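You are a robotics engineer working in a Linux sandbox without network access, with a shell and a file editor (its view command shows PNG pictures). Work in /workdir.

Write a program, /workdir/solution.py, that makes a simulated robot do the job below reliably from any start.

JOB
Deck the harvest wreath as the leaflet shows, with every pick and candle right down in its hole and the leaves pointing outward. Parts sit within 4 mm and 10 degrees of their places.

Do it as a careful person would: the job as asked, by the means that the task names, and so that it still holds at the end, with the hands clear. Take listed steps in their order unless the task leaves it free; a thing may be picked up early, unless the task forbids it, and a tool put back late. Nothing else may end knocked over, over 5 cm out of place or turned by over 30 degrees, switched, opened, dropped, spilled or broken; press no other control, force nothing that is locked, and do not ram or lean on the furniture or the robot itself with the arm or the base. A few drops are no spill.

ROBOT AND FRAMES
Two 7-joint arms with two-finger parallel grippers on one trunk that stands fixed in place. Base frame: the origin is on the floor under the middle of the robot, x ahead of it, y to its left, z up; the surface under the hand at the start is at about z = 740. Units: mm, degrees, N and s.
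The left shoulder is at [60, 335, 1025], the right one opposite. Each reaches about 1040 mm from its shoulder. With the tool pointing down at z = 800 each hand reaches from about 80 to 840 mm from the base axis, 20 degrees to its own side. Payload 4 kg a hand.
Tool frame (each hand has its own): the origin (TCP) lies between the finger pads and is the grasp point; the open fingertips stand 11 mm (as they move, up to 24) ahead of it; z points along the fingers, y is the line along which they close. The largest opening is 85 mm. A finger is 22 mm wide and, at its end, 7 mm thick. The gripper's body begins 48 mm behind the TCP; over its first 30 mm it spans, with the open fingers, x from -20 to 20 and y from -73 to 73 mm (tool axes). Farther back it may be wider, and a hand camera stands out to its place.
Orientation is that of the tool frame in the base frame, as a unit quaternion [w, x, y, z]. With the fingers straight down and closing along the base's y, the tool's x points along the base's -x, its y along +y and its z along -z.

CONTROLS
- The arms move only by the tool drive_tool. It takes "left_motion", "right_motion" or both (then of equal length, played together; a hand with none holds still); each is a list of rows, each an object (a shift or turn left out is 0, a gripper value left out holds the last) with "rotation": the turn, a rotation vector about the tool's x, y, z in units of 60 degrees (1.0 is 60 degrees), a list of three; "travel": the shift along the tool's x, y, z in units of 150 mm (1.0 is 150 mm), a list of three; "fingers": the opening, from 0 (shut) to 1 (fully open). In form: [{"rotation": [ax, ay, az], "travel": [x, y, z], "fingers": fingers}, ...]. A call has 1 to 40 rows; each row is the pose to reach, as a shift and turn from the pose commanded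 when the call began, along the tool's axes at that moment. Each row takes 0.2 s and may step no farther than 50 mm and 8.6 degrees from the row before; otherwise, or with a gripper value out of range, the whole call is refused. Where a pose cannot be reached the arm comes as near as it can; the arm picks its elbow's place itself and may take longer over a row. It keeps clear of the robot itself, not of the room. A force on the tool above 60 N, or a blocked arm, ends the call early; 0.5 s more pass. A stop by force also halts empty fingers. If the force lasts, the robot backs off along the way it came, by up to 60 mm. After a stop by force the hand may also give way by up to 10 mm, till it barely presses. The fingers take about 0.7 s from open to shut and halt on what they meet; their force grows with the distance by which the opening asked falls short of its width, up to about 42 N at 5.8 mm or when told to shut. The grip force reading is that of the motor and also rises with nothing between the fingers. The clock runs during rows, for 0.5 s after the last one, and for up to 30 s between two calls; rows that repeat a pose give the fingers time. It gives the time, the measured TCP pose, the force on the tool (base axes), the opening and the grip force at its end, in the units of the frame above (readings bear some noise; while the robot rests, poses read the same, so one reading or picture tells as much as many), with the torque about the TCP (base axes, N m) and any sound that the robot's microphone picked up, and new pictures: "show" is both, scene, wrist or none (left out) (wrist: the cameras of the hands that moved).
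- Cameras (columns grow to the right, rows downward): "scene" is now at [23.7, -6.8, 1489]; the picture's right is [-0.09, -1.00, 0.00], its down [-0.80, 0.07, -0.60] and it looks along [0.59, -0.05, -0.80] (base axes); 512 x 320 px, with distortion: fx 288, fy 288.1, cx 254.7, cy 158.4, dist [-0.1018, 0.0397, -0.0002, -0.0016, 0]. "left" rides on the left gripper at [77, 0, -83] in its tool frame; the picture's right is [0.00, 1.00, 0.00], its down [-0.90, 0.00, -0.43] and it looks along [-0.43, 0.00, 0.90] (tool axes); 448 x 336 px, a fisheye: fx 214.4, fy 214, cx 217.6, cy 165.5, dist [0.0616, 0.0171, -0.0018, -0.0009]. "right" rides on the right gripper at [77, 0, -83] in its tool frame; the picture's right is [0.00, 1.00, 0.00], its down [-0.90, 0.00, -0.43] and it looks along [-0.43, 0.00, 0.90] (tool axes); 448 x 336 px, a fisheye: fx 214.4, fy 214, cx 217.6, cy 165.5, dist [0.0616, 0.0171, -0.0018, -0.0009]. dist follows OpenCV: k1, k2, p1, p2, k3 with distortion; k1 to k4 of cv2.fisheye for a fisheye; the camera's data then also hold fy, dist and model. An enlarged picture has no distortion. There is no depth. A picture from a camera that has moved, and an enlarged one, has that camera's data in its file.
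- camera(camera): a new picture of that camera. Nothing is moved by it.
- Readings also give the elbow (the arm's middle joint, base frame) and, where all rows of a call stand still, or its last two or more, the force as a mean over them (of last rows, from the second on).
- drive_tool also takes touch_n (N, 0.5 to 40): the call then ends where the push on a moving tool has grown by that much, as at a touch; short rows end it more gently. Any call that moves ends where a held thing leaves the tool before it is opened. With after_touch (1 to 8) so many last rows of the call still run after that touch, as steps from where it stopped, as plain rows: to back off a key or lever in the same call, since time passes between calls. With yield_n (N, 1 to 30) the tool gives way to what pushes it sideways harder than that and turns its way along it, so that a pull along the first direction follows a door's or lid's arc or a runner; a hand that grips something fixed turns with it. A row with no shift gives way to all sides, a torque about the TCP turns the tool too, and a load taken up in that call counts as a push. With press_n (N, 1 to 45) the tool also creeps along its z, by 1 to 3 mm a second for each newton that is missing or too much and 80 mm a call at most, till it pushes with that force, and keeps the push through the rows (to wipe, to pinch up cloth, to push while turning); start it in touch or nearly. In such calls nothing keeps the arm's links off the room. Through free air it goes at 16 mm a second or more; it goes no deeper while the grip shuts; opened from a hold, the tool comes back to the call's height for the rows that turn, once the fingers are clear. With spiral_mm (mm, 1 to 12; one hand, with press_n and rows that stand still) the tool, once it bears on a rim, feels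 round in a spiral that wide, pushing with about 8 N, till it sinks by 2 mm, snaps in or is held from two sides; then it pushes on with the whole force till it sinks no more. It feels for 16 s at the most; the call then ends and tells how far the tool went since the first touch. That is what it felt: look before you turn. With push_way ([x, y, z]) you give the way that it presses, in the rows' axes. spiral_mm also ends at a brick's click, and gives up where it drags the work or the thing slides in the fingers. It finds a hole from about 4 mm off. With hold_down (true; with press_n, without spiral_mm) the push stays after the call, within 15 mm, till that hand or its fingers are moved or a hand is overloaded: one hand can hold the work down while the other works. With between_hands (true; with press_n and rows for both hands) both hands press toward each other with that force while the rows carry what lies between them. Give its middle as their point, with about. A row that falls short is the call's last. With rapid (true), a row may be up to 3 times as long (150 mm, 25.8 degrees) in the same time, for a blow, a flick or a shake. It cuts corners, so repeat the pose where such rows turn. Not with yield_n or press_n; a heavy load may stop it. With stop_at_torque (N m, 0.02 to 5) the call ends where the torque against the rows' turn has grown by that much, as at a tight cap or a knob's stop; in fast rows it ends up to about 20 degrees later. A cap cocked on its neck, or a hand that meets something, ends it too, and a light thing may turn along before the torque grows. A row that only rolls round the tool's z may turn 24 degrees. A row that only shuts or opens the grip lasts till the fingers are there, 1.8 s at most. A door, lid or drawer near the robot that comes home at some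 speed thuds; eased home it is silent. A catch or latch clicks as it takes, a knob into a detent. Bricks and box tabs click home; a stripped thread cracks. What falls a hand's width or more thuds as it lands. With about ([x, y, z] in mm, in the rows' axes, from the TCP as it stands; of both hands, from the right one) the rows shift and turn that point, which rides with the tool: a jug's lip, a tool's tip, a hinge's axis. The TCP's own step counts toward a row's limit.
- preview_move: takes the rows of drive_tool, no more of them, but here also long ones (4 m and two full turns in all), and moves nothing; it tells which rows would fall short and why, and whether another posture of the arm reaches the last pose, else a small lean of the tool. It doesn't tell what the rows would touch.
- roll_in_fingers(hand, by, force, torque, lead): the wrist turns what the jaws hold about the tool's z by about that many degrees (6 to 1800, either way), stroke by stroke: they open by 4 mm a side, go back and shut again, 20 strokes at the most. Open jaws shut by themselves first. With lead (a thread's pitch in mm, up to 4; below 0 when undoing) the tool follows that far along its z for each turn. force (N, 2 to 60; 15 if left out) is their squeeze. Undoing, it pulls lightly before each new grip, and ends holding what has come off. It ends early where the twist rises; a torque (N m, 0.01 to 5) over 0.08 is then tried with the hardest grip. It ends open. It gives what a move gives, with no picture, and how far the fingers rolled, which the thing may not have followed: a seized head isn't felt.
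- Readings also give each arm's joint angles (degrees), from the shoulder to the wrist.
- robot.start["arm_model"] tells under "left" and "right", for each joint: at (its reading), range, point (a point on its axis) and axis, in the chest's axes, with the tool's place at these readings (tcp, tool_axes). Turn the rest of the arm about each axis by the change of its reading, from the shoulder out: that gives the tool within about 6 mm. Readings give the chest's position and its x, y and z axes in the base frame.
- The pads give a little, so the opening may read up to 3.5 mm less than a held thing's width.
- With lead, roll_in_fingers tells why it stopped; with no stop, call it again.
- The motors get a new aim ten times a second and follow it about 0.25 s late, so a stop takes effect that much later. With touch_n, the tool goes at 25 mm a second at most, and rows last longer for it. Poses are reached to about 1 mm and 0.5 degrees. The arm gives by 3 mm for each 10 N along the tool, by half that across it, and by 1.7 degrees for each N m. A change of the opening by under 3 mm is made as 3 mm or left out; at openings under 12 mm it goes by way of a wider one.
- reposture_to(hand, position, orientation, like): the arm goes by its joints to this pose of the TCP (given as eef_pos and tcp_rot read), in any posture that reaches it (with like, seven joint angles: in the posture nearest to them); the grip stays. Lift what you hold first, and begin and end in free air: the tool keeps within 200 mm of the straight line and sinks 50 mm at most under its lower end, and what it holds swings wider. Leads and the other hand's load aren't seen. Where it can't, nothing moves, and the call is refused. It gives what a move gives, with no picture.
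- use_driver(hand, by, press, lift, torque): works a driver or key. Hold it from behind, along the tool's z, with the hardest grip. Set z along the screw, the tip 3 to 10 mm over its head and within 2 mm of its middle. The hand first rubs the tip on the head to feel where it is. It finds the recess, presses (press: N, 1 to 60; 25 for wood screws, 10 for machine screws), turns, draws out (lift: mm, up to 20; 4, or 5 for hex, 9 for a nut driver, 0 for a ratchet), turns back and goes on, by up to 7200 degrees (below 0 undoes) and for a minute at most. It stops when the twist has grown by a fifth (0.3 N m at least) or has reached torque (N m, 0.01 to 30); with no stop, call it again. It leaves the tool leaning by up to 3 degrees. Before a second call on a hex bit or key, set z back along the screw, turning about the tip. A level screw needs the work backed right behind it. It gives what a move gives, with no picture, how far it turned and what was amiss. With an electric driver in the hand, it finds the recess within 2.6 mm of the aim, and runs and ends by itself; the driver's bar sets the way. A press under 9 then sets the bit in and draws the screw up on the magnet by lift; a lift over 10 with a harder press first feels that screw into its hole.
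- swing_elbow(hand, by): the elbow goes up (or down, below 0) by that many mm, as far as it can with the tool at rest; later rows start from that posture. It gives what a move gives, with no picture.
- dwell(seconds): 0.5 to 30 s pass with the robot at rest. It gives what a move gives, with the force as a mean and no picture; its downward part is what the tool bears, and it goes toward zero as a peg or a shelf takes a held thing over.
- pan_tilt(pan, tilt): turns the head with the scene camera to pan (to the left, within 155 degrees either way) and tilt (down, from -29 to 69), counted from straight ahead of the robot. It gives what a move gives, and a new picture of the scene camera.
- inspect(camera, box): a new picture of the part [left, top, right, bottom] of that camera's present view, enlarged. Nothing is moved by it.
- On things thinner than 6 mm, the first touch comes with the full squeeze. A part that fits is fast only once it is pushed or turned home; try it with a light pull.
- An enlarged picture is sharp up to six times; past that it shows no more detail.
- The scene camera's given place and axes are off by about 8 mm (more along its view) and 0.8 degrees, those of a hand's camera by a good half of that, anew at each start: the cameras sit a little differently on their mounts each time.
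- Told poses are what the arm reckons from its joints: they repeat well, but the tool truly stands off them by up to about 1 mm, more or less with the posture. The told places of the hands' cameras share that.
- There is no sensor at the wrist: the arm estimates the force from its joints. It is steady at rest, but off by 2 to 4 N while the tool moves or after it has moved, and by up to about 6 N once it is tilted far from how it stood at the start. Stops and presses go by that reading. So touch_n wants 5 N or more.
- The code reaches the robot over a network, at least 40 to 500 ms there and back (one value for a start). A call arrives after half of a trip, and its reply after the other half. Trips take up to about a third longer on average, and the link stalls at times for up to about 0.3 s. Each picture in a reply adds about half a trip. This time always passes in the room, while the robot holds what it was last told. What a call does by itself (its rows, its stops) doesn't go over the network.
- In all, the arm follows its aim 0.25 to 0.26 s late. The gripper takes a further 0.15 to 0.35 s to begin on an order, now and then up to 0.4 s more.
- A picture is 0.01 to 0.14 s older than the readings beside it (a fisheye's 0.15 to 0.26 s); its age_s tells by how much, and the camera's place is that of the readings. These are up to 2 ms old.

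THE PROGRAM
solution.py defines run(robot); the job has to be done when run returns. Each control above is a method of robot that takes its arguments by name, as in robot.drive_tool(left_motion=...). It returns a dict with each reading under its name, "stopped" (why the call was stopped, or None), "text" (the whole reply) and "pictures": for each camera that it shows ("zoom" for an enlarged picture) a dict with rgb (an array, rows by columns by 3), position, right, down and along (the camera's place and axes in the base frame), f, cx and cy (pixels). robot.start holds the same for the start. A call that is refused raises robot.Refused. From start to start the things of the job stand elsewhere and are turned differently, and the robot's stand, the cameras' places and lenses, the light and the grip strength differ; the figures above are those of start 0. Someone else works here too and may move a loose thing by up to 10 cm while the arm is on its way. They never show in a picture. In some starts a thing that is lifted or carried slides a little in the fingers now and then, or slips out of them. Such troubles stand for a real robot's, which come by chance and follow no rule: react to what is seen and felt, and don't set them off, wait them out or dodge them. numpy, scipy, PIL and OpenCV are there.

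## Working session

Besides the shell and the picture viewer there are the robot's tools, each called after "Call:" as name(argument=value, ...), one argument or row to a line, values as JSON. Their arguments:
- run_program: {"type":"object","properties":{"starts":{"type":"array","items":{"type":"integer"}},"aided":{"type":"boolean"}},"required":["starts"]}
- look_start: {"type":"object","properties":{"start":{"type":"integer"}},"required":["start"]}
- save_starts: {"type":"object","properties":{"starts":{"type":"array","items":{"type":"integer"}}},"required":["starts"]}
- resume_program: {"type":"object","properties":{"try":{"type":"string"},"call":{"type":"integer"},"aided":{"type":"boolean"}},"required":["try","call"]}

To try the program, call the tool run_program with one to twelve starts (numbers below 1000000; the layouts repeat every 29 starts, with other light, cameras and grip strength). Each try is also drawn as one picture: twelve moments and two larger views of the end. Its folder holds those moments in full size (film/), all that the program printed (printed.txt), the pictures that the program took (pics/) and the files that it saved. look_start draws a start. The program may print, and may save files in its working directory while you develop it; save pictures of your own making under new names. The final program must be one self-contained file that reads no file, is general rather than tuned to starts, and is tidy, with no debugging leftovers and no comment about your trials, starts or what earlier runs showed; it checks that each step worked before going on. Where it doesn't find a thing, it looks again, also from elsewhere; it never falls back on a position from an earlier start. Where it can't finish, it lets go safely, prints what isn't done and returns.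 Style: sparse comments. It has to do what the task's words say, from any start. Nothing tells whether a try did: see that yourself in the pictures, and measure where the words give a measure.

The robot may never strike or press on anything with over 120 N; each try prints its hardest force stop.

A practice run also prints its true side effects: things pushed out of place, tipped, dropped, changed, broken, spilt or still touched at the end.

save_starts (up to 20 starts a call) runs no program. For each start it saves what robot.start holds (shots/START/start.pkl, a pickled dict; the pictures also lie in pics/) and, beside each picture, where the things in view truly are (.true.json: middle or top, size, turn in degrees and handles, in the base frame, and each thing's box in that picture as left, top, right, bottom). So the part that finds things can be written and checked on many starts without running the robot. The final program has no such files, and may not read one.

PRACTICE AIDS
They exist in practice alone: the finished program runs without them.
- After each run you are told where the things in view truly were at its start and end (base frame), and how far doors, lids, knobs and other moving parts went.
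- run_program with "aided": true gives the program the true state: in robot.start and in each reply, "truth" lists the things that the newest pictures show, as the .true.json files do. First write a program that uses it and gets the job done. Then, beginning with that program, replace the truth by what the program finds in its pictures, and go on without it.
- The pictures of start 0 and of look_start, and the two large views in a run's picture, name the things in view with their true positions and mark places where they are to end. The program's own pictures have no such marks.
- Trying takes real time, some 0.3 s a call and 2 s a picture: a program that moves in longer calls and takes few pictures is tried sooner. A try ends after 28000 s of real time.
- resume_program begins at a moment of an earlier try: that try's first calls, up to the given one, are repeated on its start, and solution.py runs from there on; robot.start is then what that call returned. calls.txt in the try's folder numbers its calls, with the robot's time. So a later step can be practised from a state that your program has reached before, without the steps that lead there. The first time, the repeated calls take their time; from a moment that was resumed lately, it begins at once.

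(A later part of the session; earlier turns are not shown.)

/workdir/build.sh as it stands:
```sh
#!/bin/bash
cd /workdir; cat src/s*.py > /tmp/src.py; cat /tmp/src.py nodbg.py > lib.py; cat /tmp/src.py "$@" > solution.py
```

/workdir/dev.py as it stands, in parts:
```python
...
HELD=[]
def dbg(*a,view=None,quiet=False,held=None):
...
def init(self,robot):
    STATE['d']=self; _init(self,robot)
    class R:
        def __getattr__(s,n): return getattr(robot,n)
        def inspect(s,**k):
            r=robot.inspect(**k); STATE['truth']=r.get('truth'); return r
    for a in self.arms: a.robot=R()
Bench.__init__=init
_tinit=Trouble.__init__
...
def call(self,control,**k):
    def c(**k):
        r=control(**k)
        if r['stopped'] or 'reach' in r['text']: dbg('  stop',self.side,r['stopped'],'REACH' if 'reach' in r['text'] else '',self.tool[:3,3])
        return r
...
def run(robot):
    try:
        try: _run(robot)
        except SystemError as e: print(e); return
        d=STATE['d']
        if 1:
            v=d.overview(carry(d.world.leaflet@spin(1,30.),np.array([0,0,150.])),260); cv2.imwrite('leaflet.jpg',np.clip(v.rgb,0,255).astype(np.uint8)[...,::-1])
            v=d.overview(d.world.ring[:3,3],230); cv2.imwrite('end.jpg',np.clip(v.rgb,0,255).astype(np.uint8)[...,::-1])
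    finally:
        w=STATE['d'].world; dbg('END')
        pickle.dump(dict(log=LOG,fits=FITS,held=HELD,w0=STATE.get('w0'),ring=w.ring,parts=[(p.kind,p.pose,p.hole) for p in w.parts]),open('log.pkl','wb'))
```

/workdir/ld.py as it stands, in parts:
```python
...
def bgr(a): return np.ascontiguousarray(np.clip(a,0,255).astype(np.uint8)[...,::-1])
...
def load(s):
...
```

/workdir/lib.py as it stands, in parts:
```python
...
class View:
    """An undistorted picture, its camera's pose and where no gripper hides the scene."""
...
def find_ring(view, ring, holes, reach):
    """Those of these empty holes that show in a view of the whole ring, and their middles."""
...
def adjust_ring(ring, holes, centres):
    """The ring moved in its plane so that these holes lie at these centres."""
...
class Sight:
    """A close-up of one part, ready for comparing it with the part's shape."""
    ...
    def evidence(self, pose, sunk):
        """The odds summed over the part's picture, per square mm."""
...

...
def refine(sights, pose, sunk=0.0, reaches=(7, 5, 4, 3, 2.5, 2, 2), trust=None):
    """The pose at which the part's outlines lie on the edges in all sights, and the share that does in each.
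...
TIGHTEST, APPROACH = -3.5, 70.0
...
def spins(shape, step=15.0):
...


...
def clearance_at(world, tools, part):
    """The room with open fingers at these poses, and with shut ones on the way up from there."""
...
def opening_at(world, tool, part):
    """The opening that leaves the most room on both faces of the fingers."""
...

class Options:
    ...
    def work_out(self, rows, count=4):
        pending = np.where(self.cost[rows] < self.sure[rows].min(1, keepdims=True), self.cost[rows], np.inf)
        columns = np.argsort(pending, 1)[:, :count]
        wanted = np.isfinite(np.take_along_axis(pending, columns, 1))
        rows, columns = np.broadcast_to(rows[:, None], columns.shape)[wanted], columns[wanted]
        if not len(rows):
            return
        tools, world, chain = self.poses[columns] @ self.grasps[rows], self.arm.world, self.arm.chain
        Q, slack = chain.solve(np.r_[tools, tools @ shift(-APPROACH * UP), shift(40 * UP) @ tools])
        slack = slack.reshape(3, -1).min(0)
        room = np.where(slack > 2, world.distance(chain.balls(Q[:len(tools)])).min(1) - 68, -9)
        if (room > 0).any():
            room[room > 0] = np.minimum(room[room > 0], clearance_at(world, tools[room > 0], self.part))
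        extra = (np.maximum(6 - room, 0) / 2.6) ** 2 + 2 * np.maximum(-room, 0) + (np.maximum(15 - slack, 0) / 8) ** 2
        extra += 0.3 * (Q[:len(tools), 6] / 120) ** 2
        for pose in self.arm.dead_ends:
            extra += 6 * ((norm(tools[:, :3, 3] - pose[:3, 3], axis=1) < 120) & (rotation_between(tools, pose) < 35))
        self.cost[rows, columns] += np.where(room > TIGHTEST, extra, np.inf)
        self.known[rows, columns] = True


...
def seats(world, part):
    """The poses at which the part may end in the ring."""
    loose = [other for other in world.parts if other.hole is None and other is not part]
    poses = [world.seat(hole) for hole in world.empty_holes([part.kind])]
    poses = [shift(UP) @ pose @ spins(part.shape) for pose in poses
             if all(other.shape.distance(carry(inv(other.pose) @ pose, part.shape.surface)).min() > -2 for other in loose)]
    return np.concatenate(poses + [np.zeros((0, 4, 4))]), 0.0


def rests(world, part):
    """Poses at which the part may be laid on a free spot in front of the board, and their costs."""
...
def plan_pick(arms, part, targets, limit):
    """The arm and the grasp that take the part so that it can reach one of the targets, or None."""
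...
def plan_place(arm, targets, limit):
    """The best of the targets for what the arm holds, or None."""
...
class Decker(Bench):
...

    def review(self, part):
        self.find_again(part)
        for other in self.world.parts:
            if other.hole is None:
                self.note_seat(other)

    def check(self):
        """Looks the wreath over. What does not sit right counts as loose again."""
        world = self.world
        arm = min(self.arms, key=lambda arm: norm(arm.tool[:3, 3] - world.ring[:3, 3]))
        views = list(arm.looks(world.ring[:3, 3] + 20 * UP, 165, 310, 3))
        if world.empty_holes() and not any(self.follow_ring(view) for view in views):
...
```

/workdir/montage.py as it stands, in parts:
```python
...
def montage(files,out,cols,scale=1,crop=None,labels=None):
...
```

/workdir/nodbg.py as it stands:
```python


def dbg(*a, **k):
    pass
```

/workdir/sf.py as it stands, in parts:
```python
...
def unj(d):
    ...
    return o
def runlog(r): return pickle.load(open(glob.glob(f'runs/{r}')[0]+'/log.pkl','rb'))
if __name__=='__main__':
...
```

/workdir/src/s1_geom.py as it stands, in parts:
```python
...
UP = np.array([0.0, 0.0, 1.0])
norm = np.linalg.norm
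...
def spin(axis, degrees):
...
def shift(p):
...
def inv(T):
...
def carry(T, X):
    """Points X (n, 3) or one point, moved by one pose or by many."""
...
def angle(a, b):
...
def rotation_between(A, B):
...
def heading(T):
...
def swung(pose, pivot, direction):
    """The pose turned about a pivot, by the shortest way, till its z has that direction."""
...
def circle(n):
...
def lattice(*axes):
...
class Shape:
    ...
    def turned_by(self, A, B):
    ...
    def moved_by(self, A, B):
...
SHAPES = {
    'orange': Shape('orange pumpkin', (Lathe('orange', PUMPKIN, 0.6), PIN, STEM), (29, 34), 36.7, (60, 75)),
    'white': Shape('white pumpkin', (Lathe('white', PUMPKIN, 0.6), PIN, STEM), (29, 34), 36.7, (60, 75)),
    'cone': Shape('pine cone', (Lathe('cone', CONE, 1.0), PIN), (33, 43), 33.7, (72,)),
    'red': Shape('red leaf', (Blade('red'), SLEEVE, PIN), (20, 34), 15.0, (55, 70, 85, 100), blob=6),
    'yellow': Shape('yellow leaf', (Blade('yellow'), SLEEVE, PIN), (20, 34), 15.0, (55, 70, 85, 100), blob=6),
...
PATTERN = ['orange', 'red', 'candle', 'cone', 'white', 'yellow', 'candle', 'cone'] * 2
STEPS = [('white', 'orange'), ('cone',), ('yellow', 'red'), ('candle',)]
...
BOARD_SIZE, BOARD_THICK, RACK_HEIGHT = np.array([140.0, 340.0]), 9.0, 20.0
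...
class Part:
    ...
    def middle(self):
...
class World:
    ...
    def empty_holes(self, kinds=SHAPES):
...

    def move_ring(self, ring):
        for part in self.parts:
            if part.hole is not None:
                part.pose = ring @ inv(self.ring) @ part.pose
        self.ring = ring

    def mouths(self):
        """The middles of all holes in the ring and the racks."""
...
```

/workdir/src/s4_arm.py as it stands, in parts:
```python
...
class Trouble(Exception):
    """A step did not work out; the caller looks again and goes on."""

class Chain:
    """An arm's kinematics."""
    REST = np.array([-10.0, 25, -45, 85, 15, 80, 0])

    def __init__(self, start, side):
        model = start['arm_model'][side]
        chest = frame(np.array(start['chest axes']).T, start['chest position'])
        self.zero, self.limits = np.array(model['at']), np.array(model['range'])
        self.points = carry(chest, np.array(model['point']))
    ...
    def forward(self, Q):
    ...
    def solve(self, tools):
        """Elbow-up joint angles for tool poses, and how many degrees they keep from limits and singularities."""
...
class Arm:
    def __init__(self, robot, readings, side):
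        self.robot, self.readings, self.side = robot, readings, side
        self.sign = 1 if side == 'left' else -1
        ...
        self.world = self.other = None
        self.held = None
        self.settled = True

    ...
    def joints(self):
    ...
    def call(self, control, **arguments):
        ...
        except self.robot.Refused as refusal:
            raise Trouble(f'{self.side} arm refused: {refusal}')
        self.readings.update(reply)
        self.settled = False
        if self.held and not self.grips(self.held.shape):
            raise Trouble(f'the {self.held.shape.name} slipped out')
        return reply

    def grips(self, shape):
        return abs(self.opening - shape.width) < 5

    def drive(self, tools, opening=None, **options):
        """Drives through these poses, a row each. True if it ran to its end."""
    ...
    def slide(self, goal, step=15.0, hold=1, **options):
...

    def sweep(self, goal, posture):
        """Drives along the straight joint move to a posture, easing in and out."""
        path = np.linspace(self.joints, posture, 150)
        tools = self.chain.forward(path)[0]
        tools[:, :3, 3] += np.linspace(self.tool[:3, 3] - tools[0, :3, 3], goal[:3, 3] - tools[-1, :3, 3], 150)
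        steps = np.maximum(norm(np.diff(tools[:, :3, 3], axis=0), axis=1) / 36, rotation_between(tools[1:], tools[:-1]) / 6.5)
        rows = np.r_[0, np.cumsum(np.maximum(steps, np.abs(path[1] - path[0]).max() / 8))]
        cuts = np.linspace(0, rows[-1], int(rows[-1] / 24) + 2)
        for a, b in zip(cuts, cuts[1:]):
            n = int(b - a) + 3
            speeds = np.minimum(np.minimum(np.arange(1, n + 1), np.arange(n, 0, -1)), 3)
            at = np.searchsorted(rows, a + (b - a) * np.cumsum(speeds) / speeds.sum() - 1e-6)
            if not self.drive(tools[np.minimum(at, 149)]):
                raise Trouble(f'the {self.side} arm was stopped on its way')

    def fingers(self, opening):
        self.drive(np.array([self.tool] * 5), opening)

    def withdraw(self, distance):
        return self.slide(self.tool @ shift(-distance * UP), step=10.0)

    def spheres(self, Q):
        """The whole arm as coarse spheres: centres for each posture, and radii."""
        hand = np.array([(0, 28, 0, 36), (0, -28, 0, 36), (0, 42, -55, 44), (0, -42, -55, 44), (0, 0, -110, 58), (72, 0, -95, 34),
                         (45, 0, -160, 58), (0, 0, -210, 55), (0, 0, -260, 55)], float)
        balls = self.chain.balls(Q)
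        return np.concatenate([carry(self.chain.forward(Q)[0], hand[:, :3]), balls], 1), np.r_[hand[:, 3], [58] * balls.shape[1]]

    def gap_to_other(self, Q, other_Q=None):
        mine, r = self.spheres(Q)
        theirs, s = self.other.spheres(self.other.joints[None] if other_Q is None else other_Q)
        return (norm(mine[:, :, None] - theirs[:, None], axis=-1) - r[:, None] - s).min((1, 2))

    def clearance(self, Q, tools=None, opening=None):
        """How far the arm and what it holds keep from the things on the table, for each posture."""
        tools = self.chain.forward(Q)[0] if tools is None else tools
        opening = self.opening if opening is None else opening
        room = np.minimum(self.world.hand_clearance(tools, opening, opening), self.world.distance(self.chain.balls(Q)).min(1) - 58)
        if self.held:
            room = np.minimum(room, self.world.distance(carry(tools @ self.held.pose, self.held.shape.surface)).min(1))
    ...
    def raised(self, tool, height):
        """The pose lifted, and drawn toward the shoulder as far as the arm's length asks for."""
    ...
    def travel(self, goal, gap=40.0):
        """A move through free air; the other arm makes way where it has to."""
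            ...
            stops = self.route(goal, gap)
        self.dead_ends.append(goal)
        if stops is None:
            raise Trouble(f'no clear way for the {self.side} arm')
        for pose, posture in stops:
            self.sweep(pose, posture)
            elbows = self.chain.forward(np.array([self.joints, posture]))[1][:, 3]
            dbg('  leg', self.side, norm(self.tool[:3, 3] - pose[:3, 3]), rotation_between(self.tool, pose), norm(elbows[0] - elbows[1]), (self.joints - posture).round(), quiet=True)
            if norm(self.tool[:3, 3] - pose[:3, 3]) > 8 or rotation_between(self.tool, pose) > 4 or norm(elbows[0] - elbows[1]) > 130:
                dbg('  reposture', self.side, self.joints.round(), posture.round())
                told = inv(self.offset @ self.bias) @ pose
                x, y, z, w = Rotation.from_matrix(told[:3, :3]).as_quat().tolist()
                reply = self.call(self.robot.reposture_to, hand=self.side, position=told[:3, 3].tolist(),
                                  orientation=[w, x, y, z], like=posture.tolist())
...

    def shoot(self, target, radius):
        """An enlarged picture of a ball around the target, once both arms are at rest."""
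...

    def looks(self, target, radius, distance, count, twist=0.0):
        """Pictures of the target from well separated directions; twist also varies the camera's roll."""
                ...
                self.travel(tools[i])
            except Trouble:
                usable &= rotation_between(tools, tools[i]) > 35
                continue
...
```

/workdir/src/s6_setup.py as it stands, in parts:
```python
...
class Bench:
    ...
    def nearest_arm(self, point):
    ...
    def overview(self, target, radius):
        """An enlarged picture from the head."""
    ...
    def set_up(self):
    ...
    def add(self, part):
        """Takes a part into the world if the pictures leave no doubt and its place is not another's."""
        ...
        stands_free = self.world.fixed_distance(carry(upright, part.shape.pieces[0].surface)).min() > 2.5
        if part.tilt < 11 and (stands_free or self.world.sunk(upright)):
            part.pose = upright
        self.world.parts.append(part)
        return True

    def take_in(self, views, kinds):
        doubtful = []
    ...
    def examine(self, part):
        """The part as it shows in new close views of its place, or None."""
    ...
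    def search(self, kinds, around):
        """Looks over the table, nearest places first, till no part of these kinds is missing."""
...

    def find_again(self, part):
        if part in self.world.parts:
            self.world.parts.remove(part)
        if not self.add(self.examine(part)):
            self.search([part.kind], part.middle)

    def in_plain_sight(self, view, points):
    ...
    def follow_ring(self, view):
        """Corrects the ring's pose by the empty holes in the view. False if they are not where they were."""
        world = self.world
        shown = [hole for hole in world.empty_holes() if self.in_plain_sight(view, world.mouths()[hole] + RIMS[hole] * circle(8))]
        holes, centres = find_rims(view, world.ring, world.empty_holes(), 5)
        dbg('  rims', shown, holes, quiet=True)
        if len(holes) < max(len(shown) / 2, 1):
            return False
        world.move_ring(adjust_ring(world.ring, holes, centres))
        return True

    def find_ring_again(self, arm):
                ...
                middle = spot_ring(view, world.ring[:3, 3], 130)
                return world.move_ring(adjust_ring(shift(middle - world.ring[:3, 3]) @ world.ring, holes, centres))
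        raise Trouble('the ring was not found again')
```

View /workdir/v/a.png

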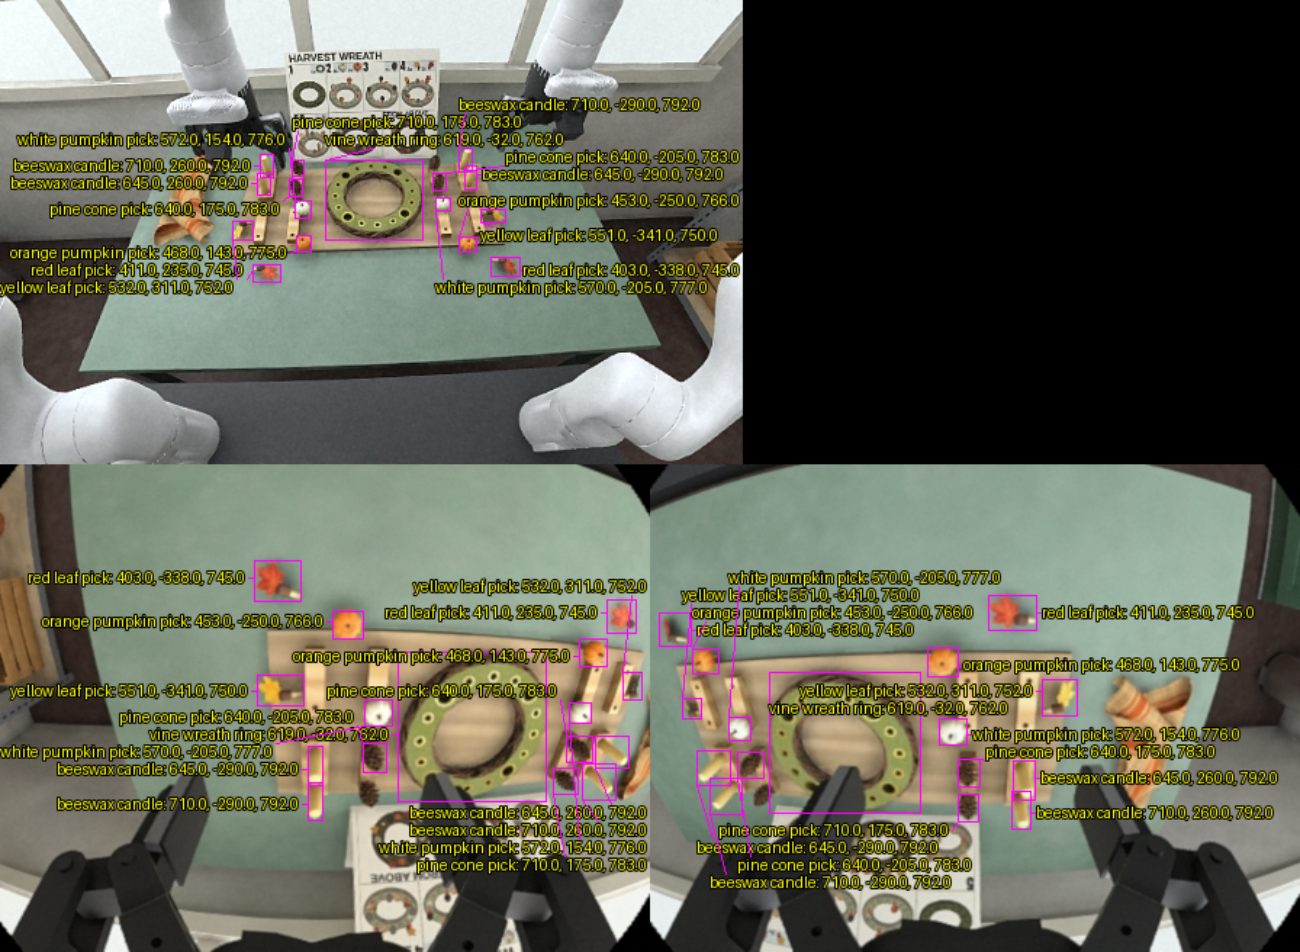

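```bash
cd /workdir; export OMP_NUM_THREADS=1; python - <<'E'
from sf import *
a=cv2.imread('runs/012_start29/leaflet.jpg'); b=cv2.imread('runs/012_start38/leaflet.jpg'); e=cv2.imread('runs/012_start29/end.jpg')
L=runlog('012_start40'); v=bgr(unj(L['log'][86]['view']).rgb)[::-1,::-1]
print(a.shape,e.shape,v.shape)
montage([a,b,e,cv2.resize(np.ascontiguousarray(v),(a.shape[0],a.shape[0]))],'v/a.png',2)
E
```

```text
(320, 512, 3) (320, 512, 3) (448, 448, 3)
```

View /workdir/v/a.png

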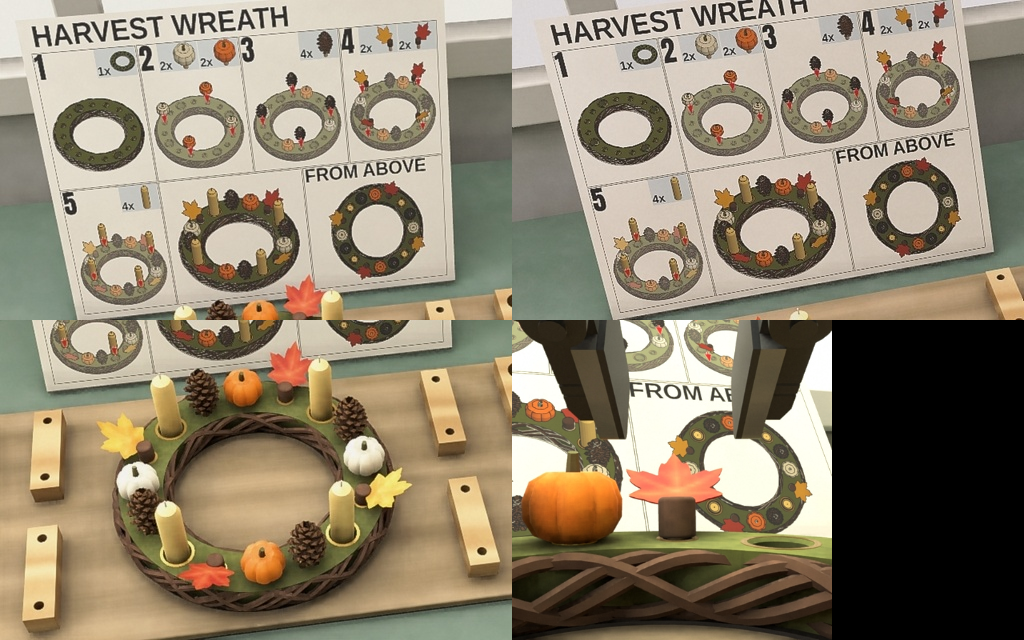

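```bash
cd /workdir; export OMP_NUM_THREADS=1
python - <<'E'
from sf import *
np.set_printoptions(precision=1,suppress=True)
L=runlog('012_start40'); r=L['w0']['ring']; print(r[:3,3],heading(r))
for i in (84,87,88,89,90):
    v=unj(L['log'][i]['view']); h,c=find_ring(v,r,[2,6,10,14],60)
    if len(h): q=adjust_ring(r,h,c); print(i,h,q[:3,3],heading(q))
E
```

```text
[612.3 -61.  776.2] -0.5368844398304261
84 [2] [612.8 -61.  776.2] -0.5368844398304261
87 [2, 6, 10, 14] [602.4 -59.8 776.2] -1.0229299175956146
88 [2, 6, 10, 14] [602.5 -60.5 776.2] -1.0374357038980715
89 [2, 6, 10, 14] [602.  -60.6 776.2] -1.0136583007162248
90 [2, 6, 10, 14] [602.  -60.5 776.2] -1.0130531972944596
```

```bash
cd /workdir; cp -r src src_v1; cat > src/s7_job.py <<'E'
# ---------------------------------------------------------------- the job

def in_tool_frame(view, tool):
    return View(view.rgb, view.f, view.centre, inv(tool) @ view.pose, view.open)


class Decker(Bench):
    """Takes the parts one by one and sets them in."""

    def __init__(self, robot):
        super().__init__(robot)
        self.tries, self.reseated, self.mishaps = dict.fromkeys(SHAPES, 0), [], []
        self.last, self.busy_with = self.arms[0], None

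    def confirm(self, arm, part, trust):
        """The part's pose as one more picture corrects it, or None if it is not there."""
        shape, sunk = part.shape, self.world.sunk(part.pose)
        sight = Sight(arm.shoot(part.middle, shape.radius + 25), shape, part.middle, 0.5, slack=0.2)
        pose, (share,) = refine([sight], part.pose, sunk, (5, 4, 3, 2, 2), trust)
        dbg('confirm', part.kind, share, carry(pose, shape.anchor) - carry(part.pose, shape.anchor), shape.turned_by(pose, part.pose), view=(sight, pose, sunk), quiet=share > 0.65)
        return pose if share > 0.5 and shape.moved_by(pose, part.pose) < 3.5 and shape.turned_by(pose, part.pose) < 8 else None

    def grip(self, arm, part, grasp):
        shape, world = part.shape, self.world
        arm.fingers(opening_at(world, part.pose @ grasp, part))
        arm.travel(part.pose @ grasp @ shift(-APPROACH * UP))
        lean = 0.2 if part.tilt < 0.1 else 1.5
        pose = self.confirm(arm, part, (1, 1, 0.7, lean, lean, 2))
        if pose is None:
            raise Trouble(f'the {shape.name} has moved')
        part.pose, tool = pose, pose @ grasp
        arm.dead_ends.append((tool, 25))
        arm.slide(tool @ shift(-40 * UP))
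        if not arm.slide(tool, hold=2, touch_n=12) and norm(arm.tool[:3, 3] - tool[:3, 3]) > 3:
            raise Trouble(f'the fingers met something at the {shape.name}')
        arm.fingers(0)
        dbg('grip', arm.opening, arm.readings[arm.side + '_contact_force'], (inv(tool) @ arm.tool)[:3, 3], quiet=True)
        if abs(arm.opening - shape.width) > 5:
            raise Trouble(f'the fingers missed the {shape.name}')
        arm.dead_ends.pop()
        held = inv(arm.tool) @ pose
        anchor = carry(held, shape.anchor)
        arm.held = Part(part.kind, shift((0, -anchor[1], 0)) @ swung(held, anchor, held[:3, 2] * (1, 0, 1)), 0.8)
        arm.held_at = arm.opening
        world.parts.remove(part)

    def let_go(self, arm):
        part = self.busy_with = arm.held
        part.pose, arm.held = arm.tool @ part.pose, None
        self.world.parts.append(part)
        arm.fingers(opening_at(self.world, arm.tool, part))
        arm.withdraw(APPROACH)
        return part

    def own_sight(self, arm):
        part = arm.held
        view = arm.shoot(carry(arm.tool, part.middle), part.shape.radius + 25)
        return Sight(in_tool_frame(view, arm.tool), part.shape, part.middle, 0.35, slack=0.3)

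    def sits_as_known(self, arm):
        """Checks the part in the fingers with the hand's own camera, and corrects its pose a little."""
        part, sight = arm.held, self.own_sight(arm)
        pose, (share,) = refine([sight], part.pose, 0, (6, 4, 3, 2, 2), (0.7, 0.5, 0.7, 2, 1, 3))
        dbg('own', share, part.shape.moved_by(pose, part.pose), part.shape.turned_by(pose, part.pose), pose[:3, 3] - part.pose[:3, 3], view=(sight, pose, 0), held=(arm, part.pose, pose), quiet=share > 0.75 * part.quality)
        if share < 0.75 * part.quality or part.shape.moved_by(pose, part.pose) > 1.8 or part.shape.turned_by(pose, part.pose) > 6:
            return False
        part.pose = pose
        return True

    def station(self, arm):
        """Two poses in which the hand shows its part, and from where the other hand looks at it."""
        place, other = carry(self.world.board, (-BOARD_SIZE[0] - 75, 0, 130)) * (1, 0, 1), arm.other
        yaw, down, roll = lattice((90, 70, 50), (18, 26), (0, 30, -30, 60, -60)).reshape(-1, 3).T
        sights = shift(place - 25 * UP) @ spin(2, yaw * arm.sign) @ spin(1, 90 + down) @ spin(2, roll - 90)
        posts = sights @ shift(-205 * UP) @ spin(0, -24.0) @ inv(other.mount)
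        Q, slack = other.chain.solve(posts)
        best = np.argmax(np.minimum(slack, 25) + 2 * np.minimum(other.clearance(Q), 25) - down / 2 - np.abs(roll) / 10 + yaw / 20)
        tools = shift(place) @ spin(2, yaw[best] * arm.sign + np.arange(0, 360, 90)) @ spin(1, 180.0)
        Q, slack = arm.chain.solve(tools)
        order = np.argsort(np.abs(Q[:, 6] - arm.joints[6]) + 1000 * (slack < 5))
        return [tools[order[0]], next(tools[i] for i in order if (i - order[0]) % 2)], posts[best]

    def measure(self, arm):
        """Finds with both hands' cameras how the part lies in the fingers."""
        part, shape = arm.held, arm.held.shape
        tools, post = self.station(arm)
        views = []
        for tool in tools:
            arm.travel(tool)
            arm.other.travel(post, gap=8)
            views.append(in_tool_frame(arm.other.shoot(carry(arm.tool, part.middle), shape.radius + 35), arm.tool))
        own = self.own_sight(arm)
        sights = [Sight(view, shape, part.middle, 0.4, slack=0.7) for view in views] + [own]
        coarse = [Sight(view, shape, part.middle, 1.3) for view in views + [own.view]]
        pivot = shift(carry(part.pose, shape.anchor))
        x, z, lean = lattice(range(-9, 10, 3), range(-12, 16, 3), range(-90, 91, 10)).reshape(-1, 3).T
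        poses = shift(np.c_[x, 0 * x, z]) @ pivot @ spin(1, lean) @ inv(pivot) @ part.pose
        scores = np.array([sum(sight.evidence(pose, 0) for sight in coarse) for pose in poses])
        fits = [refine(sights, pose, 0, (5, 4, 3, 2, 2, 1.5)) for pose in [part.pose, *poses[np.argsort(-scores)[:3]]]]
        pose, shares = max(fits, key=lambda fit: sum(sight.evidence(fit[0], 0) for sight in sights) + 1500 * fit[1].mean())
        dbg('measure', shares, pose[:3, 3] - part.pose[:3, 3], shape.turned_by(pose, part.pose), held=(arm, part.pose, pose))
        for sight in sights: dbg(view=(sight, pose, 0))
        if shares.mean() < 0.45:
            raise Trouble(f'the {shape.name} was not made out in the fingers')
        part.pose, part.quality = pose, min(shares[-1], 0.8)

    def insert(self, arm, seat, feel_around):
        """Sets the held part in. False if it is still in the fingers."""
        world, part, depth = self.world, arm.held, arm.held.shape.depth
        hole = norm(world.mouths() - seat[:3, 3], axis=1).argmin()
        in_ring, tool = inv(world.ring) @ shift(-UP) @ seat, seat @ inv(part.pose)
        arm.travel(arm.raised(tool @ shift(-90 * UP), 90 * (1 + tool[2, 2])))
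        if not self.follow_ring(arm.shoot(world.mouths()[hole], 115)):
            self.find_ring_again(arm)
        if not self.sits_as_known(arm):
            return False
        tool = world.ring @ in_ring @ inv(part.pose)
        arm.travel(shift((depth + 16) * UP) @ tool)
        for aside in [np.zeros(3), *1.8 * circle(5)][:6 if feel_around else 1]:
            if arm.slide(shift(aside + (depth + 4) * UP) @ tool, step=6.0, hold=2, touch_n=9):
                arm.slide(shift(aside - 1.5 * UP) @ tool, step=3.0, touch_n=9)
            short = arm.tool[2, 3] - tool[2, 3]
            dbg('insert', hole, short, arm.tool[:2, 3] - tool[:2, 3], arm.readings[arm.side + '_contact_force'], quiet=short < 2.5)
            if short < depth - 7:
                self.let_go(arm)
                part.pose = world.seat(hole)
                pose = self.confirm(arm, part, (2, 2, 2, 3, 3, 8))
                if pose is None:
                    self.review(part)
                else:
                    part.hole, part.pose = hole, pose
                return True
            arm.slide(shift(7 * UP) @ arm.tool, step=4.0)
        arm.slide(shift(15 * UP) @ arm.tool)
        return False

    def lay_down(self, arm):
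        world, part = self.world, arm.held
        pose = plan_place(arm, rests(world, part), 40)
        if pose is None:
            tool = self.station(arm)[0][0]
            lowest = carry(tool, np.r_[carry(part.pose, part.shape.surface), [25 * UP]])[:, 2].min()
            tool = shift((world.table + 3 - lowest) * UP) @ tool
        else:
            tool = pose @ inv(part.pose)
        arm.travel(shift(35 * UP) @ tool)
        arm.slide(tool, touch_n=7)
        self.review(self.let_go(arm))

    def fill(self, loose):
        """Brings one of these parts into the ring, or at least into a better pose."""
        world = self.world
        part = self.busy_with = min(loose, key=lambda part: (sum(norm(part.middle - place) < 30 for place in self.mishaps),
                                                             -np.sign(part.middle[1]) * self.last.sign, part.tilt))
        limit = (12 if part.shape.round else 24) + 3 * self.tries[part.kind]
        self.tries[part.kind] += 1
        direct = plan_pick(self.arms, part, seats(world, part), limit)
        plan = direct or plan_pick(self.arms, part, rests(world, part), 60)
        if plan is None:
            raise Trouble(f'no way to take the {part.shape.name}')
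        arm = self.last = plan[0]
        dbg('PICK', part.kind, part.middle, part.tilt, arm.side, angle((part.pose @ plan[1])[:3, 2], -UP), clearance_at(world, (part.pose @ plan[1])[None], part), 'direct' if direct else 'REST')
        self.grip(arm, part, plan[1])
        sunk = world.sunk(part.pose)
        if not arm.slide(shift((sunk + 20) * UP) @ arm.tool, step=7.0):
            raise Trouble(f'the {part.shape.name} did not come free')
        pin_unsure = not sunk and 'pumpkin' in part.shape.name
        for attempt in range(4 if direct else 0):
            if attempt or pin_unsure:
                self.measure(arm)
            seat = plan_place(arm, seats(world, arm.held), limit + 6)
            if seat is None:
                break
            if self.insert(arm, seat, feel_around=attempt > 0):
                self.tries[part.kind] = 0
                return
        dbg('lay down')
        self.lay_down(arm)

    def reseat(self, part):
        """Turns a part in its hole and pushes it down. It is not pulled out, as the ring might come with it."""
        world, self.busy_with = self.world, part
        self.reseated.append(part.hole)
        seat = world.seat(part.hole)
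        if part.shape.round:
            seat = seat @ spin(2, heading(inv(seat) @ part.pose))
        plan = plan_pick(self.arms, part, (seat @ spins(part.shape), 0.0), 60)
        if plan is None:
            raise Trouble(f'no way to put the {part.shape.name} right')
        arm, grasp = plan
        dbg('RESEAT', part.kind, part.hole, world.seating(part), arm.side, angle((part.pose @ grasp)[:3, 2], -UP), clearance_at(world, (part.pose @ grasp)[None], part))
        self.grip(arm, part, grasp)
        arm.slide(shift(-1.5 * UP) @ seat @ inv(arm.held.pose), step=3.0, hold=2, touch_n=12)
        self.review(self.let_go(arm))

    def check(self):
        """Looks the wreath over, and takes a closer look at what does not seem to sit right."""
        world = self.world
        seated = [part for part in world.parts if part.hole is not None]
        arm = min(self.arms, key=lambda arm: norm(arm.tool[:3, 3] - world.ring[:3, 3]))
        views = list(arm.looks(world.ring[:3, 3] + 20 * UP, 165, 310, 3))
        if world.empty_holes() and not any(self.follow_ring(view) for view in views):
            self.find_ring_again(arm)
            views = list(arm.looks(world.ring[:3, 3] + 20 * UP, 165, 310, 3))
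        for part in seated:
            seat = world.seat(part.hole)
            sights = [Sight(view, part.shape, carry(seat, part.shape.middle), 0.5, slack=0.5) for view in views]
            pose, shares = refine(sights, seat, part.shape.depth, trust=(3, 3, 3, 4, 4, 10))
            part.quality = shares.mean() if views else 0.0
            if part.quality > 0.4:
                part.pose = pose
        seen = [part for part in seated if part.quality > 0.4]
        if len(seen) < len(seated) / 2:
            raise Trouble('the wreath was not made out')
        if not world.empty_holes():
            collars = np.array([carry(part.pose, part.shape.depth * UP) for part in seen])
            world.ring = adjust_ring(world.ring, [part.hole for part in seen], collars)
        for part in seated:
            dbg('seat', part.kind, part.hole, world.seating(part), part.quality, quiet=part in seen and world.sits_right(part))
            if part not in seen or not world.sits_right(part):
                self.review(part)

    def recover(self):
        """Empties the hands, draws them back and finds again what may have moved."""
        world = self.world
        for arm in self.arms:
            if arm.held and arm.opening < 3:
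                self.busy_with, arm.held = arm.held, None
                self.busy_with.pose = arm.tool @ self.busy_with.pose
                self.busy_with.pose[2, 3] += world.table + 20 - self.busy_with.middle[2]
                world.parts.append(self.busy_with)
            if arm.held:
                self.lay_down(arm)
            elif arm.clearance(arm.joints[None])[0] < 12:
                arm.fingers(arm.opening + 10)
                arm.withdraw(APPROACH)
        if self.busy_with in world.parts:
            self.mishaps.append(self.busy_with.middle)
            self.review(self.busy_with)
        self.busy_with = None

    def advance(self, kinds):
        """Does the next thing that these kinds of parts need. False if there is none."""
        world = self.world
        if not world.loose(kinds):
            self.check()
        askew = [part for part in world.parts
                 if part.hole is not None and self.reseated.count(part.hole) < 3 and not world.sits_right(part)]
        if world.loose(kinds):
            self.fill(world.loose(kinds))
        elif askew:
            self.reseat(askew[0])
        else:
            return False
        return True

    def deck(self):
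        self.set_up()
        kinds, troubled = [], False
        for step in STEPS:
            kinds += step
            self.search(kinds, self.world.ring[:3, 3])
            for _ in range(18):
                try:
                    if troubled:
                        self.recover()
                        troubled = False
                    if not self.advance(kinds):
                        break
                except Trouble as trouble:
                    print(f'Trying again, as {trouble}.')
                    troubled = True

    def finish(self):
        for arm in self.arms:
            try:
                if arm.held:
                    self.lay_down(arm)
                elif arm.clearance(arm.joints[None])[0] < 12:
                    arm.fingers(arm.opening + 10)
                    arm.withdraw(APPROACH)
                arm.travel(arm.home)
            except Trouble as trouble:
                print(f'Not back in its place, as {trouble}.')
        done = [part.hole for part in self.world.parts if part.hole is not None and self.world.sits_right(part)]
        left = [SHAPES[kind].name for hole, kind in enumerate(PATTERN) if hole not in done]
        print('Not in place: ' + ', '.join(left) + '.' if left else 'The wreath is decked.')


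def run(robot):
    decker = Decker(robot)
    try:
        decker.deck()
    except Trouble as trouble:
        print(f'Stopped, as {trouble}.')
    decker.finish()


E
python - <<'E'
import re
def sub(f,a,b):
    s=open(f).read(); assert s.count(a)==1,(f,a,s.count(a)); open(f,'w').write(s.replace(a,b))
g='src/s1_geom.py'
sub(g,'''    def move_ring(self, ring):''','''    def loose(self, kinds=SHAPES):
        return [part for part in self.parts if part.kind in kinds and part.hole is None]

    def seating(self, part, hole=None):
        """How far the part stands beside the hole's middle, how far above its seat, and by how much it is turned."""
        hole = part.hole if hole is None else hole
        x, y, z = carry(inv(part.pose), self.mouths()[hole])
        astray = 0 if part.shape.round else heading(inv(self.seat(hole)) @ part.pose)
        return np.array([np.hypot(x, y), part.shape.depth - z, abs(astray)])

    def sits_right(self, part):
        return (self.seating(part) < (4.5, 2.8, 6.5)).all()

    def note_seats(self):
        """Gives their holes to those parts that stand in one of their kind."""
        for part in self.loose():
            for hole in self.empty_holes([part.kind]):
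                aside, high, _ = self.seating(part, hole)
                if aside < 4.5 and -5 < high < part.shape.depth - 2 and part.tilt < 18:
                    part.hole = hole

    def move_ring(self, ring):''')
a='src/s4_arm.py'
sub(a,"        self.held = None\n        self.settled","        self.held, self.held_at = None, 0.0\n        self.settled")
sub(a,'''        if self.held and not self.grips(self.held.shape):
            raise Trouble(f'the {self.held.shape.name} slipped out')
        return reply

    def grips(self, shape):
        return abs(self.opening - shape.width) < 5
''','''        if self.held and abs(self.opening - self.held_at) > 5:
            self.held_at = self.opening
            raise Trouble(f'the {self.held.shape.name} slipped')
        return reply
''')
s=open(a).read(); i=s.index('    def sweep('); j=s.index('    def fingers(')
s=s[:i]+'''    def sweep(self, goal, posture):
        """Drives along the straight joint move to a posture, easing in and out."""
        ends = np.array([self.joints, posture])
        misses = np.array([self.tool, goal])[:, :3, 3] - self.chain.forward(ends)[0][:, :3, 3]

        def along(s):
            shares = np.c_[1 - s, s]
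            return shift(shares @ misses) @ self.chain.forward(shares @ ends)[0]

        s = np.linspace(0, 1, 101)
        tools = along(s)
        steps = np.maximum(norm(np.diff(tools[:, :3, 3], axis=0), axis=1) / 36, rotation_between(tools[1:], tools[:-1]) / 6.5)
        rows = np.r_[0, np.cumsum(np.maximum(steps, np.ptp(ends, axis=0).max() / 800))]
        cuts = np.linspace(0, rows[-1], int(rows[-1] / 19) + 2)
        for a, b in zip(cuts, cuts[1:]):
            n = int(b - a) + 3
            speeds = np.minimum(np.minimum(np.arange(1, n + 1), np.arange(n, 0, -1)), 3)
            if not self.drive(along(np.interp(a + (b - a) * np.cumsum(speeds) / speeds.sum(), rows, s))):
                raise Trouble(f'the {self.side} arm was stopped on its way')

    def take_posture(self, pose, posture):
        """Goes by the joints where the drive fell short or has left the elbow far from its place."""
        arrived = norm(self.tool[:3, 3] - pose[:3, 3]) < 8 and rotation_between(self.tool, pose) < 4
        path = np.linspace(self.joints, posture, 14)
        elbows = self.chain.forward(path)[1][:, 3]
        if arrived and (norm(elbows[0] - elbows[-1]) < 130 or self.clearance(path).min() < 20):
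            return
        dbg('  reposture', self.side, arrived, self.joints.round(), posture.round(), quiet=arrived)
        told = inv(self.offset @ self.bias) @ pose
        x, y, z, w = Rotation.from_matrix(told[:3, :3]).as_quat().tolist()
        try:
            stopped = self.call(self.robot.reposture_to, hand=self.side, position=told[:3, 3].tolist(),
                                orientation=[w, x, y, z], like=posture.tolist())['stopped']
        except Refusal:
            stopped = not arrived
        if stopped:
            raise Trouble(f'the {self.side} arm did not get to its place')

'''+s[j:]
i=s.index("        self.dead_ends.append(goal)"); j=s.index("    def shoot(")
s=s[:i]+'''        self.dead_ends.append((goal, 120))
        if stops is None:
            raise Trouble(f'the {self.side} arm has no clear way')
        for pose, posture in stops:
            self.sweep(pose, posture)
            self.take_posture(pose, posture)
        self.dead_ends.pop()

'''+s[j:]
open(a,'w').write(s)
sub(a,'''class Chain:''','''class Refusal(Trouble):
    """The robot did not take a call."""


class Chain:''')
sub(a,"raise Trouble(f'{self.side} arm refused: {refusal}')","raise Refusal(f'the {self.side} arm refused a move ({refusal})')")
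sub(a,"            raise Trouble(f'the {self.held.shape.name} slipped')","            raise Slip(f'the {self.held.shape.name} slipped')")
sub(a,'''class Chain:''','''class Slip(Trouble):
    """A part has left its place between the fingers."""


class Chain:''')
sub(a,'''            except Trouble:
                usable &=''','''            except Slip:
                raise
            except Trouble:
                usable &=''')
sub(a,'''        for pose, posture in stops:
            self.sweep(pose, posture)
            self.take_posture(pose, posture)
        self.dead_ends.pop()
''','''        try:
            for pose, posture in stops:
                self.sweep(pose, posture)
                self.take_posture(pose, posture)
        except Slip:
            self.dead_ends.pop()
            raise
        self.dead_ends.pop()
''')
p='src/s5_plan.py'
sub(p,'''        for pose in self.arm.dead_ends:
            extra += 6 * ((norm(tools[:, :3, 3] - pose[:3, 3], axis=1) < 120) & (rotation_between(tools, pose) < 35))''','''        for pose, reach in self.arm.dead_ends:
            extra += 6 * ((norm(tools[:, :3, 3] - pose[:3, 3], axis=1) < reach) & (rotation_between(tools, pose) < 30))''')
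sub(p,"    loose = [other for other in world.parts if other.hole is None and other is not part]","    loose = [other for other in world.loose() if other is not part]")
b='src/s6_setup.py'
sub(b,"        if part.tilt < 11 and (stands_free","        if part.shape.round and part.tilt < 11 and (stands_free")
sub(b,'''        self.world.parts.append(part)
        return True
''','''        self.world.parts.append(part)
        self.world.note_seats()
        return True
''')
sub(b,'''    def find_again(self, part):
        if part in self.world.parts:
            self.world.parts.remove(part)
        if not self.add(self.examine(part)):
            self.search([part.kind], part.middle)
''','''    def review(self, part):
        """Finds the part anew, at its place or elsewhere; near the ring, the ring's place is checked first."""
        world, arm = self.world, self.nearest_arm(part.middle)
        if world.empty_holes() and norm(part.middle - world.ring[:3, 3]) < 165:
            if not any(self.follow_ring(view) for view in arm.looks(world.ring[:3, 3], 165, 310, 2)):
                self.find_ring_again(arm)
        found = self.examine(part)
        world.parts.remove(part)
        if not self.add(found):
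            self.search([part.kind], part.middle)
''')
sub(b,'''        world = self.world
        for view in arm.looks(world.ring[:3, 3], 230, 340, 4):''','''        world = self.world
        dbg('ring lost')
        for view in arm.looks(world.ring[:3, 3], 230, 340, 4):''')
sub(b,'''                return world.move_ring(adjust_ring(shift(middle - world.ring[:3, 3]) @ world.ring, holes, centres))''','''                dbg('ring at', middle, holes)
                world.move_ring(adjust_ring(shift(middle - world.ring[:3, 3]) @ world.ring, holes, centres))
                return''')
sub(b,'''        dbg('  rims', shown, holes, quiet=True)
        if len(holes) < max(len(shown) / 2, 1):
            return False
''','''        if len(holes) < max(len(shown) / 2, 1):
            dbg('  rims', shown, holes)
            return False
        dbg('  rims', shown, holes, norm(adjust_ring(world.ring, holes, centres)[:3, 3] - world.ring[:3, 3]), quiet=norm(adjust_ring(world.ring, holes, centres)[:3, 3] - world.ring[:3, 3]) < 1.5)
''')
d='dev.py'
sub(d,"            v=d.overview(carry(d.world.leaflet@spin(1,30.),np.array([0,0,150.])),260); cv2.imwrite('leaflet.jpg',np.clip(v.rgb,0,255).astype(np.uint8)[...,::-1])\n","""            v=d.overview(carry(d.world.leaflet@spin(1,30.),np.array([0,0,150.])),260); cv2.imwrite('leaflet.jpg',np.clip(v.rgb,0,255).astype(np.uint8)[...,::-1])
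            STATE['final']=[]
            for off,r in (((0,0,0),500),((0,-110,0),90),((0,110,0),90),((100,0,0),90),((-100,0,0),90)):
                d.overview(d.world.ring[:3,3]+off,r); STATE['final'].append(STATE.get('truth'))
""")
sub(d,"    for a in self.arms: a.robot=R()","    for a in self.arms: a.robot=R()\n    self.robot=R()")
sub(d,"held=HELD,","held=HELD,final=STATE.get('final'),")
sub(d,"""dbg('  stop',self.side,r['stopped'],'REACH' if 'reach' in r['text'] else '',self.tool[:3,3])""","""dbg('  stop',self.side,(r['stopped'] or '')[:90],'REACH' if 'reach' in r['text'] else '',self.tool[:3,3],quiet='touch_n' in k)""")
E
cat > sm.py <<'E'
# compact summary of runs: sm.py 014 [-v]
import sys,glob,pickle,re,numpy as np
PAT=['orange','red','beeswax','pine','white','yellow','beeswax','pine']*2
Z=dict(orange=783,white=783,red=785,yellow=785,pine=789,beeswax=797)
def judge(things):
    seen={}
    for t in things: seen[(t['name'],tuple(np.round(np.array(t['centre'])/3)))]=t
    T=list(seen.values()); r=[t for t in T if 'ring' in t['name']][0]
    yaw=(r['yaw']+45)%90-45; bad=[]; yaws=[]; worst=0
    for h,k in enumerate(PAT):
        a=yaw-22.5*h; leaf=k in('red','yellow'); rad=120.5 if leaf else 102
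        p=np.array(r['centre'][:2])+rad*np.array([np.cos(np.radians(a)),np.sin(np.radians(a))])
        c=[t for t in T if t['name'].startswith(k)]
        t=min(c,key=lambda t:np.linalg.norm(t['centre'][:2]-p)); e=np.linalg.norm(t['centre'][:2]-p); dz=t['centre'][2]-Z[k]
        ye=(t['yaw']+90-a+180)%360-180 if leaf else 0
        if leaf: yaws.append('%d/%d'%(round(ye),t['tilt']))
        worst=max(worst,abs(dz))
        if e>4 or abs(dz)>2.5 or np.hypot(ye,t['tilt'])>9.5: bad.append(f'{k}{h}:e{e:.0f} dz{dz:.0f} yaw{ye:.0f} t{t["tilt"]}')
    return ('OK ' if not bad else 'BAD '+';'.join(bad))+' leaves '+' '.join(yaws)+' dz %d ring %s'%(worst,r['centre'][:2])
for d in sorted(glob.glob(f'runs/{sys.argv[1]}*'),key=lambda d:int(d.split('start')[1])):
    try: L=open(d+'/dbg.txt').read().splitlines()
    except: print(d,'no dbg'); continue
    n=lambda s:sum(s in l for l in L); s=int(d.split('start')[1])
    try: fin=pickle.load(open(d+'/log.pkl','rb'))['final']; j=judge([t for f in fin for t in f])
    except Exception as e: j='?'
    print(f'{s}(L{s%29}) t{L[-1].split()[0]} pick{n("PICK")} rest{n("lay down")} meas{n(" measure")} miss{sum(" insert" in l and l[0]!="#" for l in L)} reseat{n("RESEAT")} trouble{n("TROUBLE")} lost{n("ring lost")} |',j,'|',open(d+'/printed.txt').read().strip().splitlines()[-1][:60])
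    if '-v' in sys.argv:
        for l in L:
            if l[0]!='#' and re.search(r'TROUBLE|RESEAT| insert|  stop|ring at|rims|reposture| own| seat',l): print('    ',re.sub(r' +',' ',re.sub(r' c *\d+ ',' ',l))[:130])
E
./build.sh dev.py; python -c "import ast;ast.parse(open('solution.py').read())"; python -m pyflakes lib.py 2>&1 | head; grep -n "grips\|find_again" src/*.py dev.py
```

```text
python3.13: No module named pyflakes
```

```bash
cd /workdir; cat > ed.py <<'E'
def sub(f,a,b):
    f=f if '.' in f else [p for p in __import__('glob').glob('src/*.py') if f in p][0]
    s=open(f).read(); assert s.count(a)==1,(f,a,s.count(a)); open(f,'w').write(s.replace(a,b))
E
python - <<'E'
from ed import sub
sub('s6',"        if world.empty_holes() and norm(part.middle - world.ring[:3, 3]) < 165:","        if len(world.empty_holes()) > 1 and norm(part.middle - world.ring[:3, 3]) < 165:")
E
./build.sh dev.py
```

```text
(no output)
```

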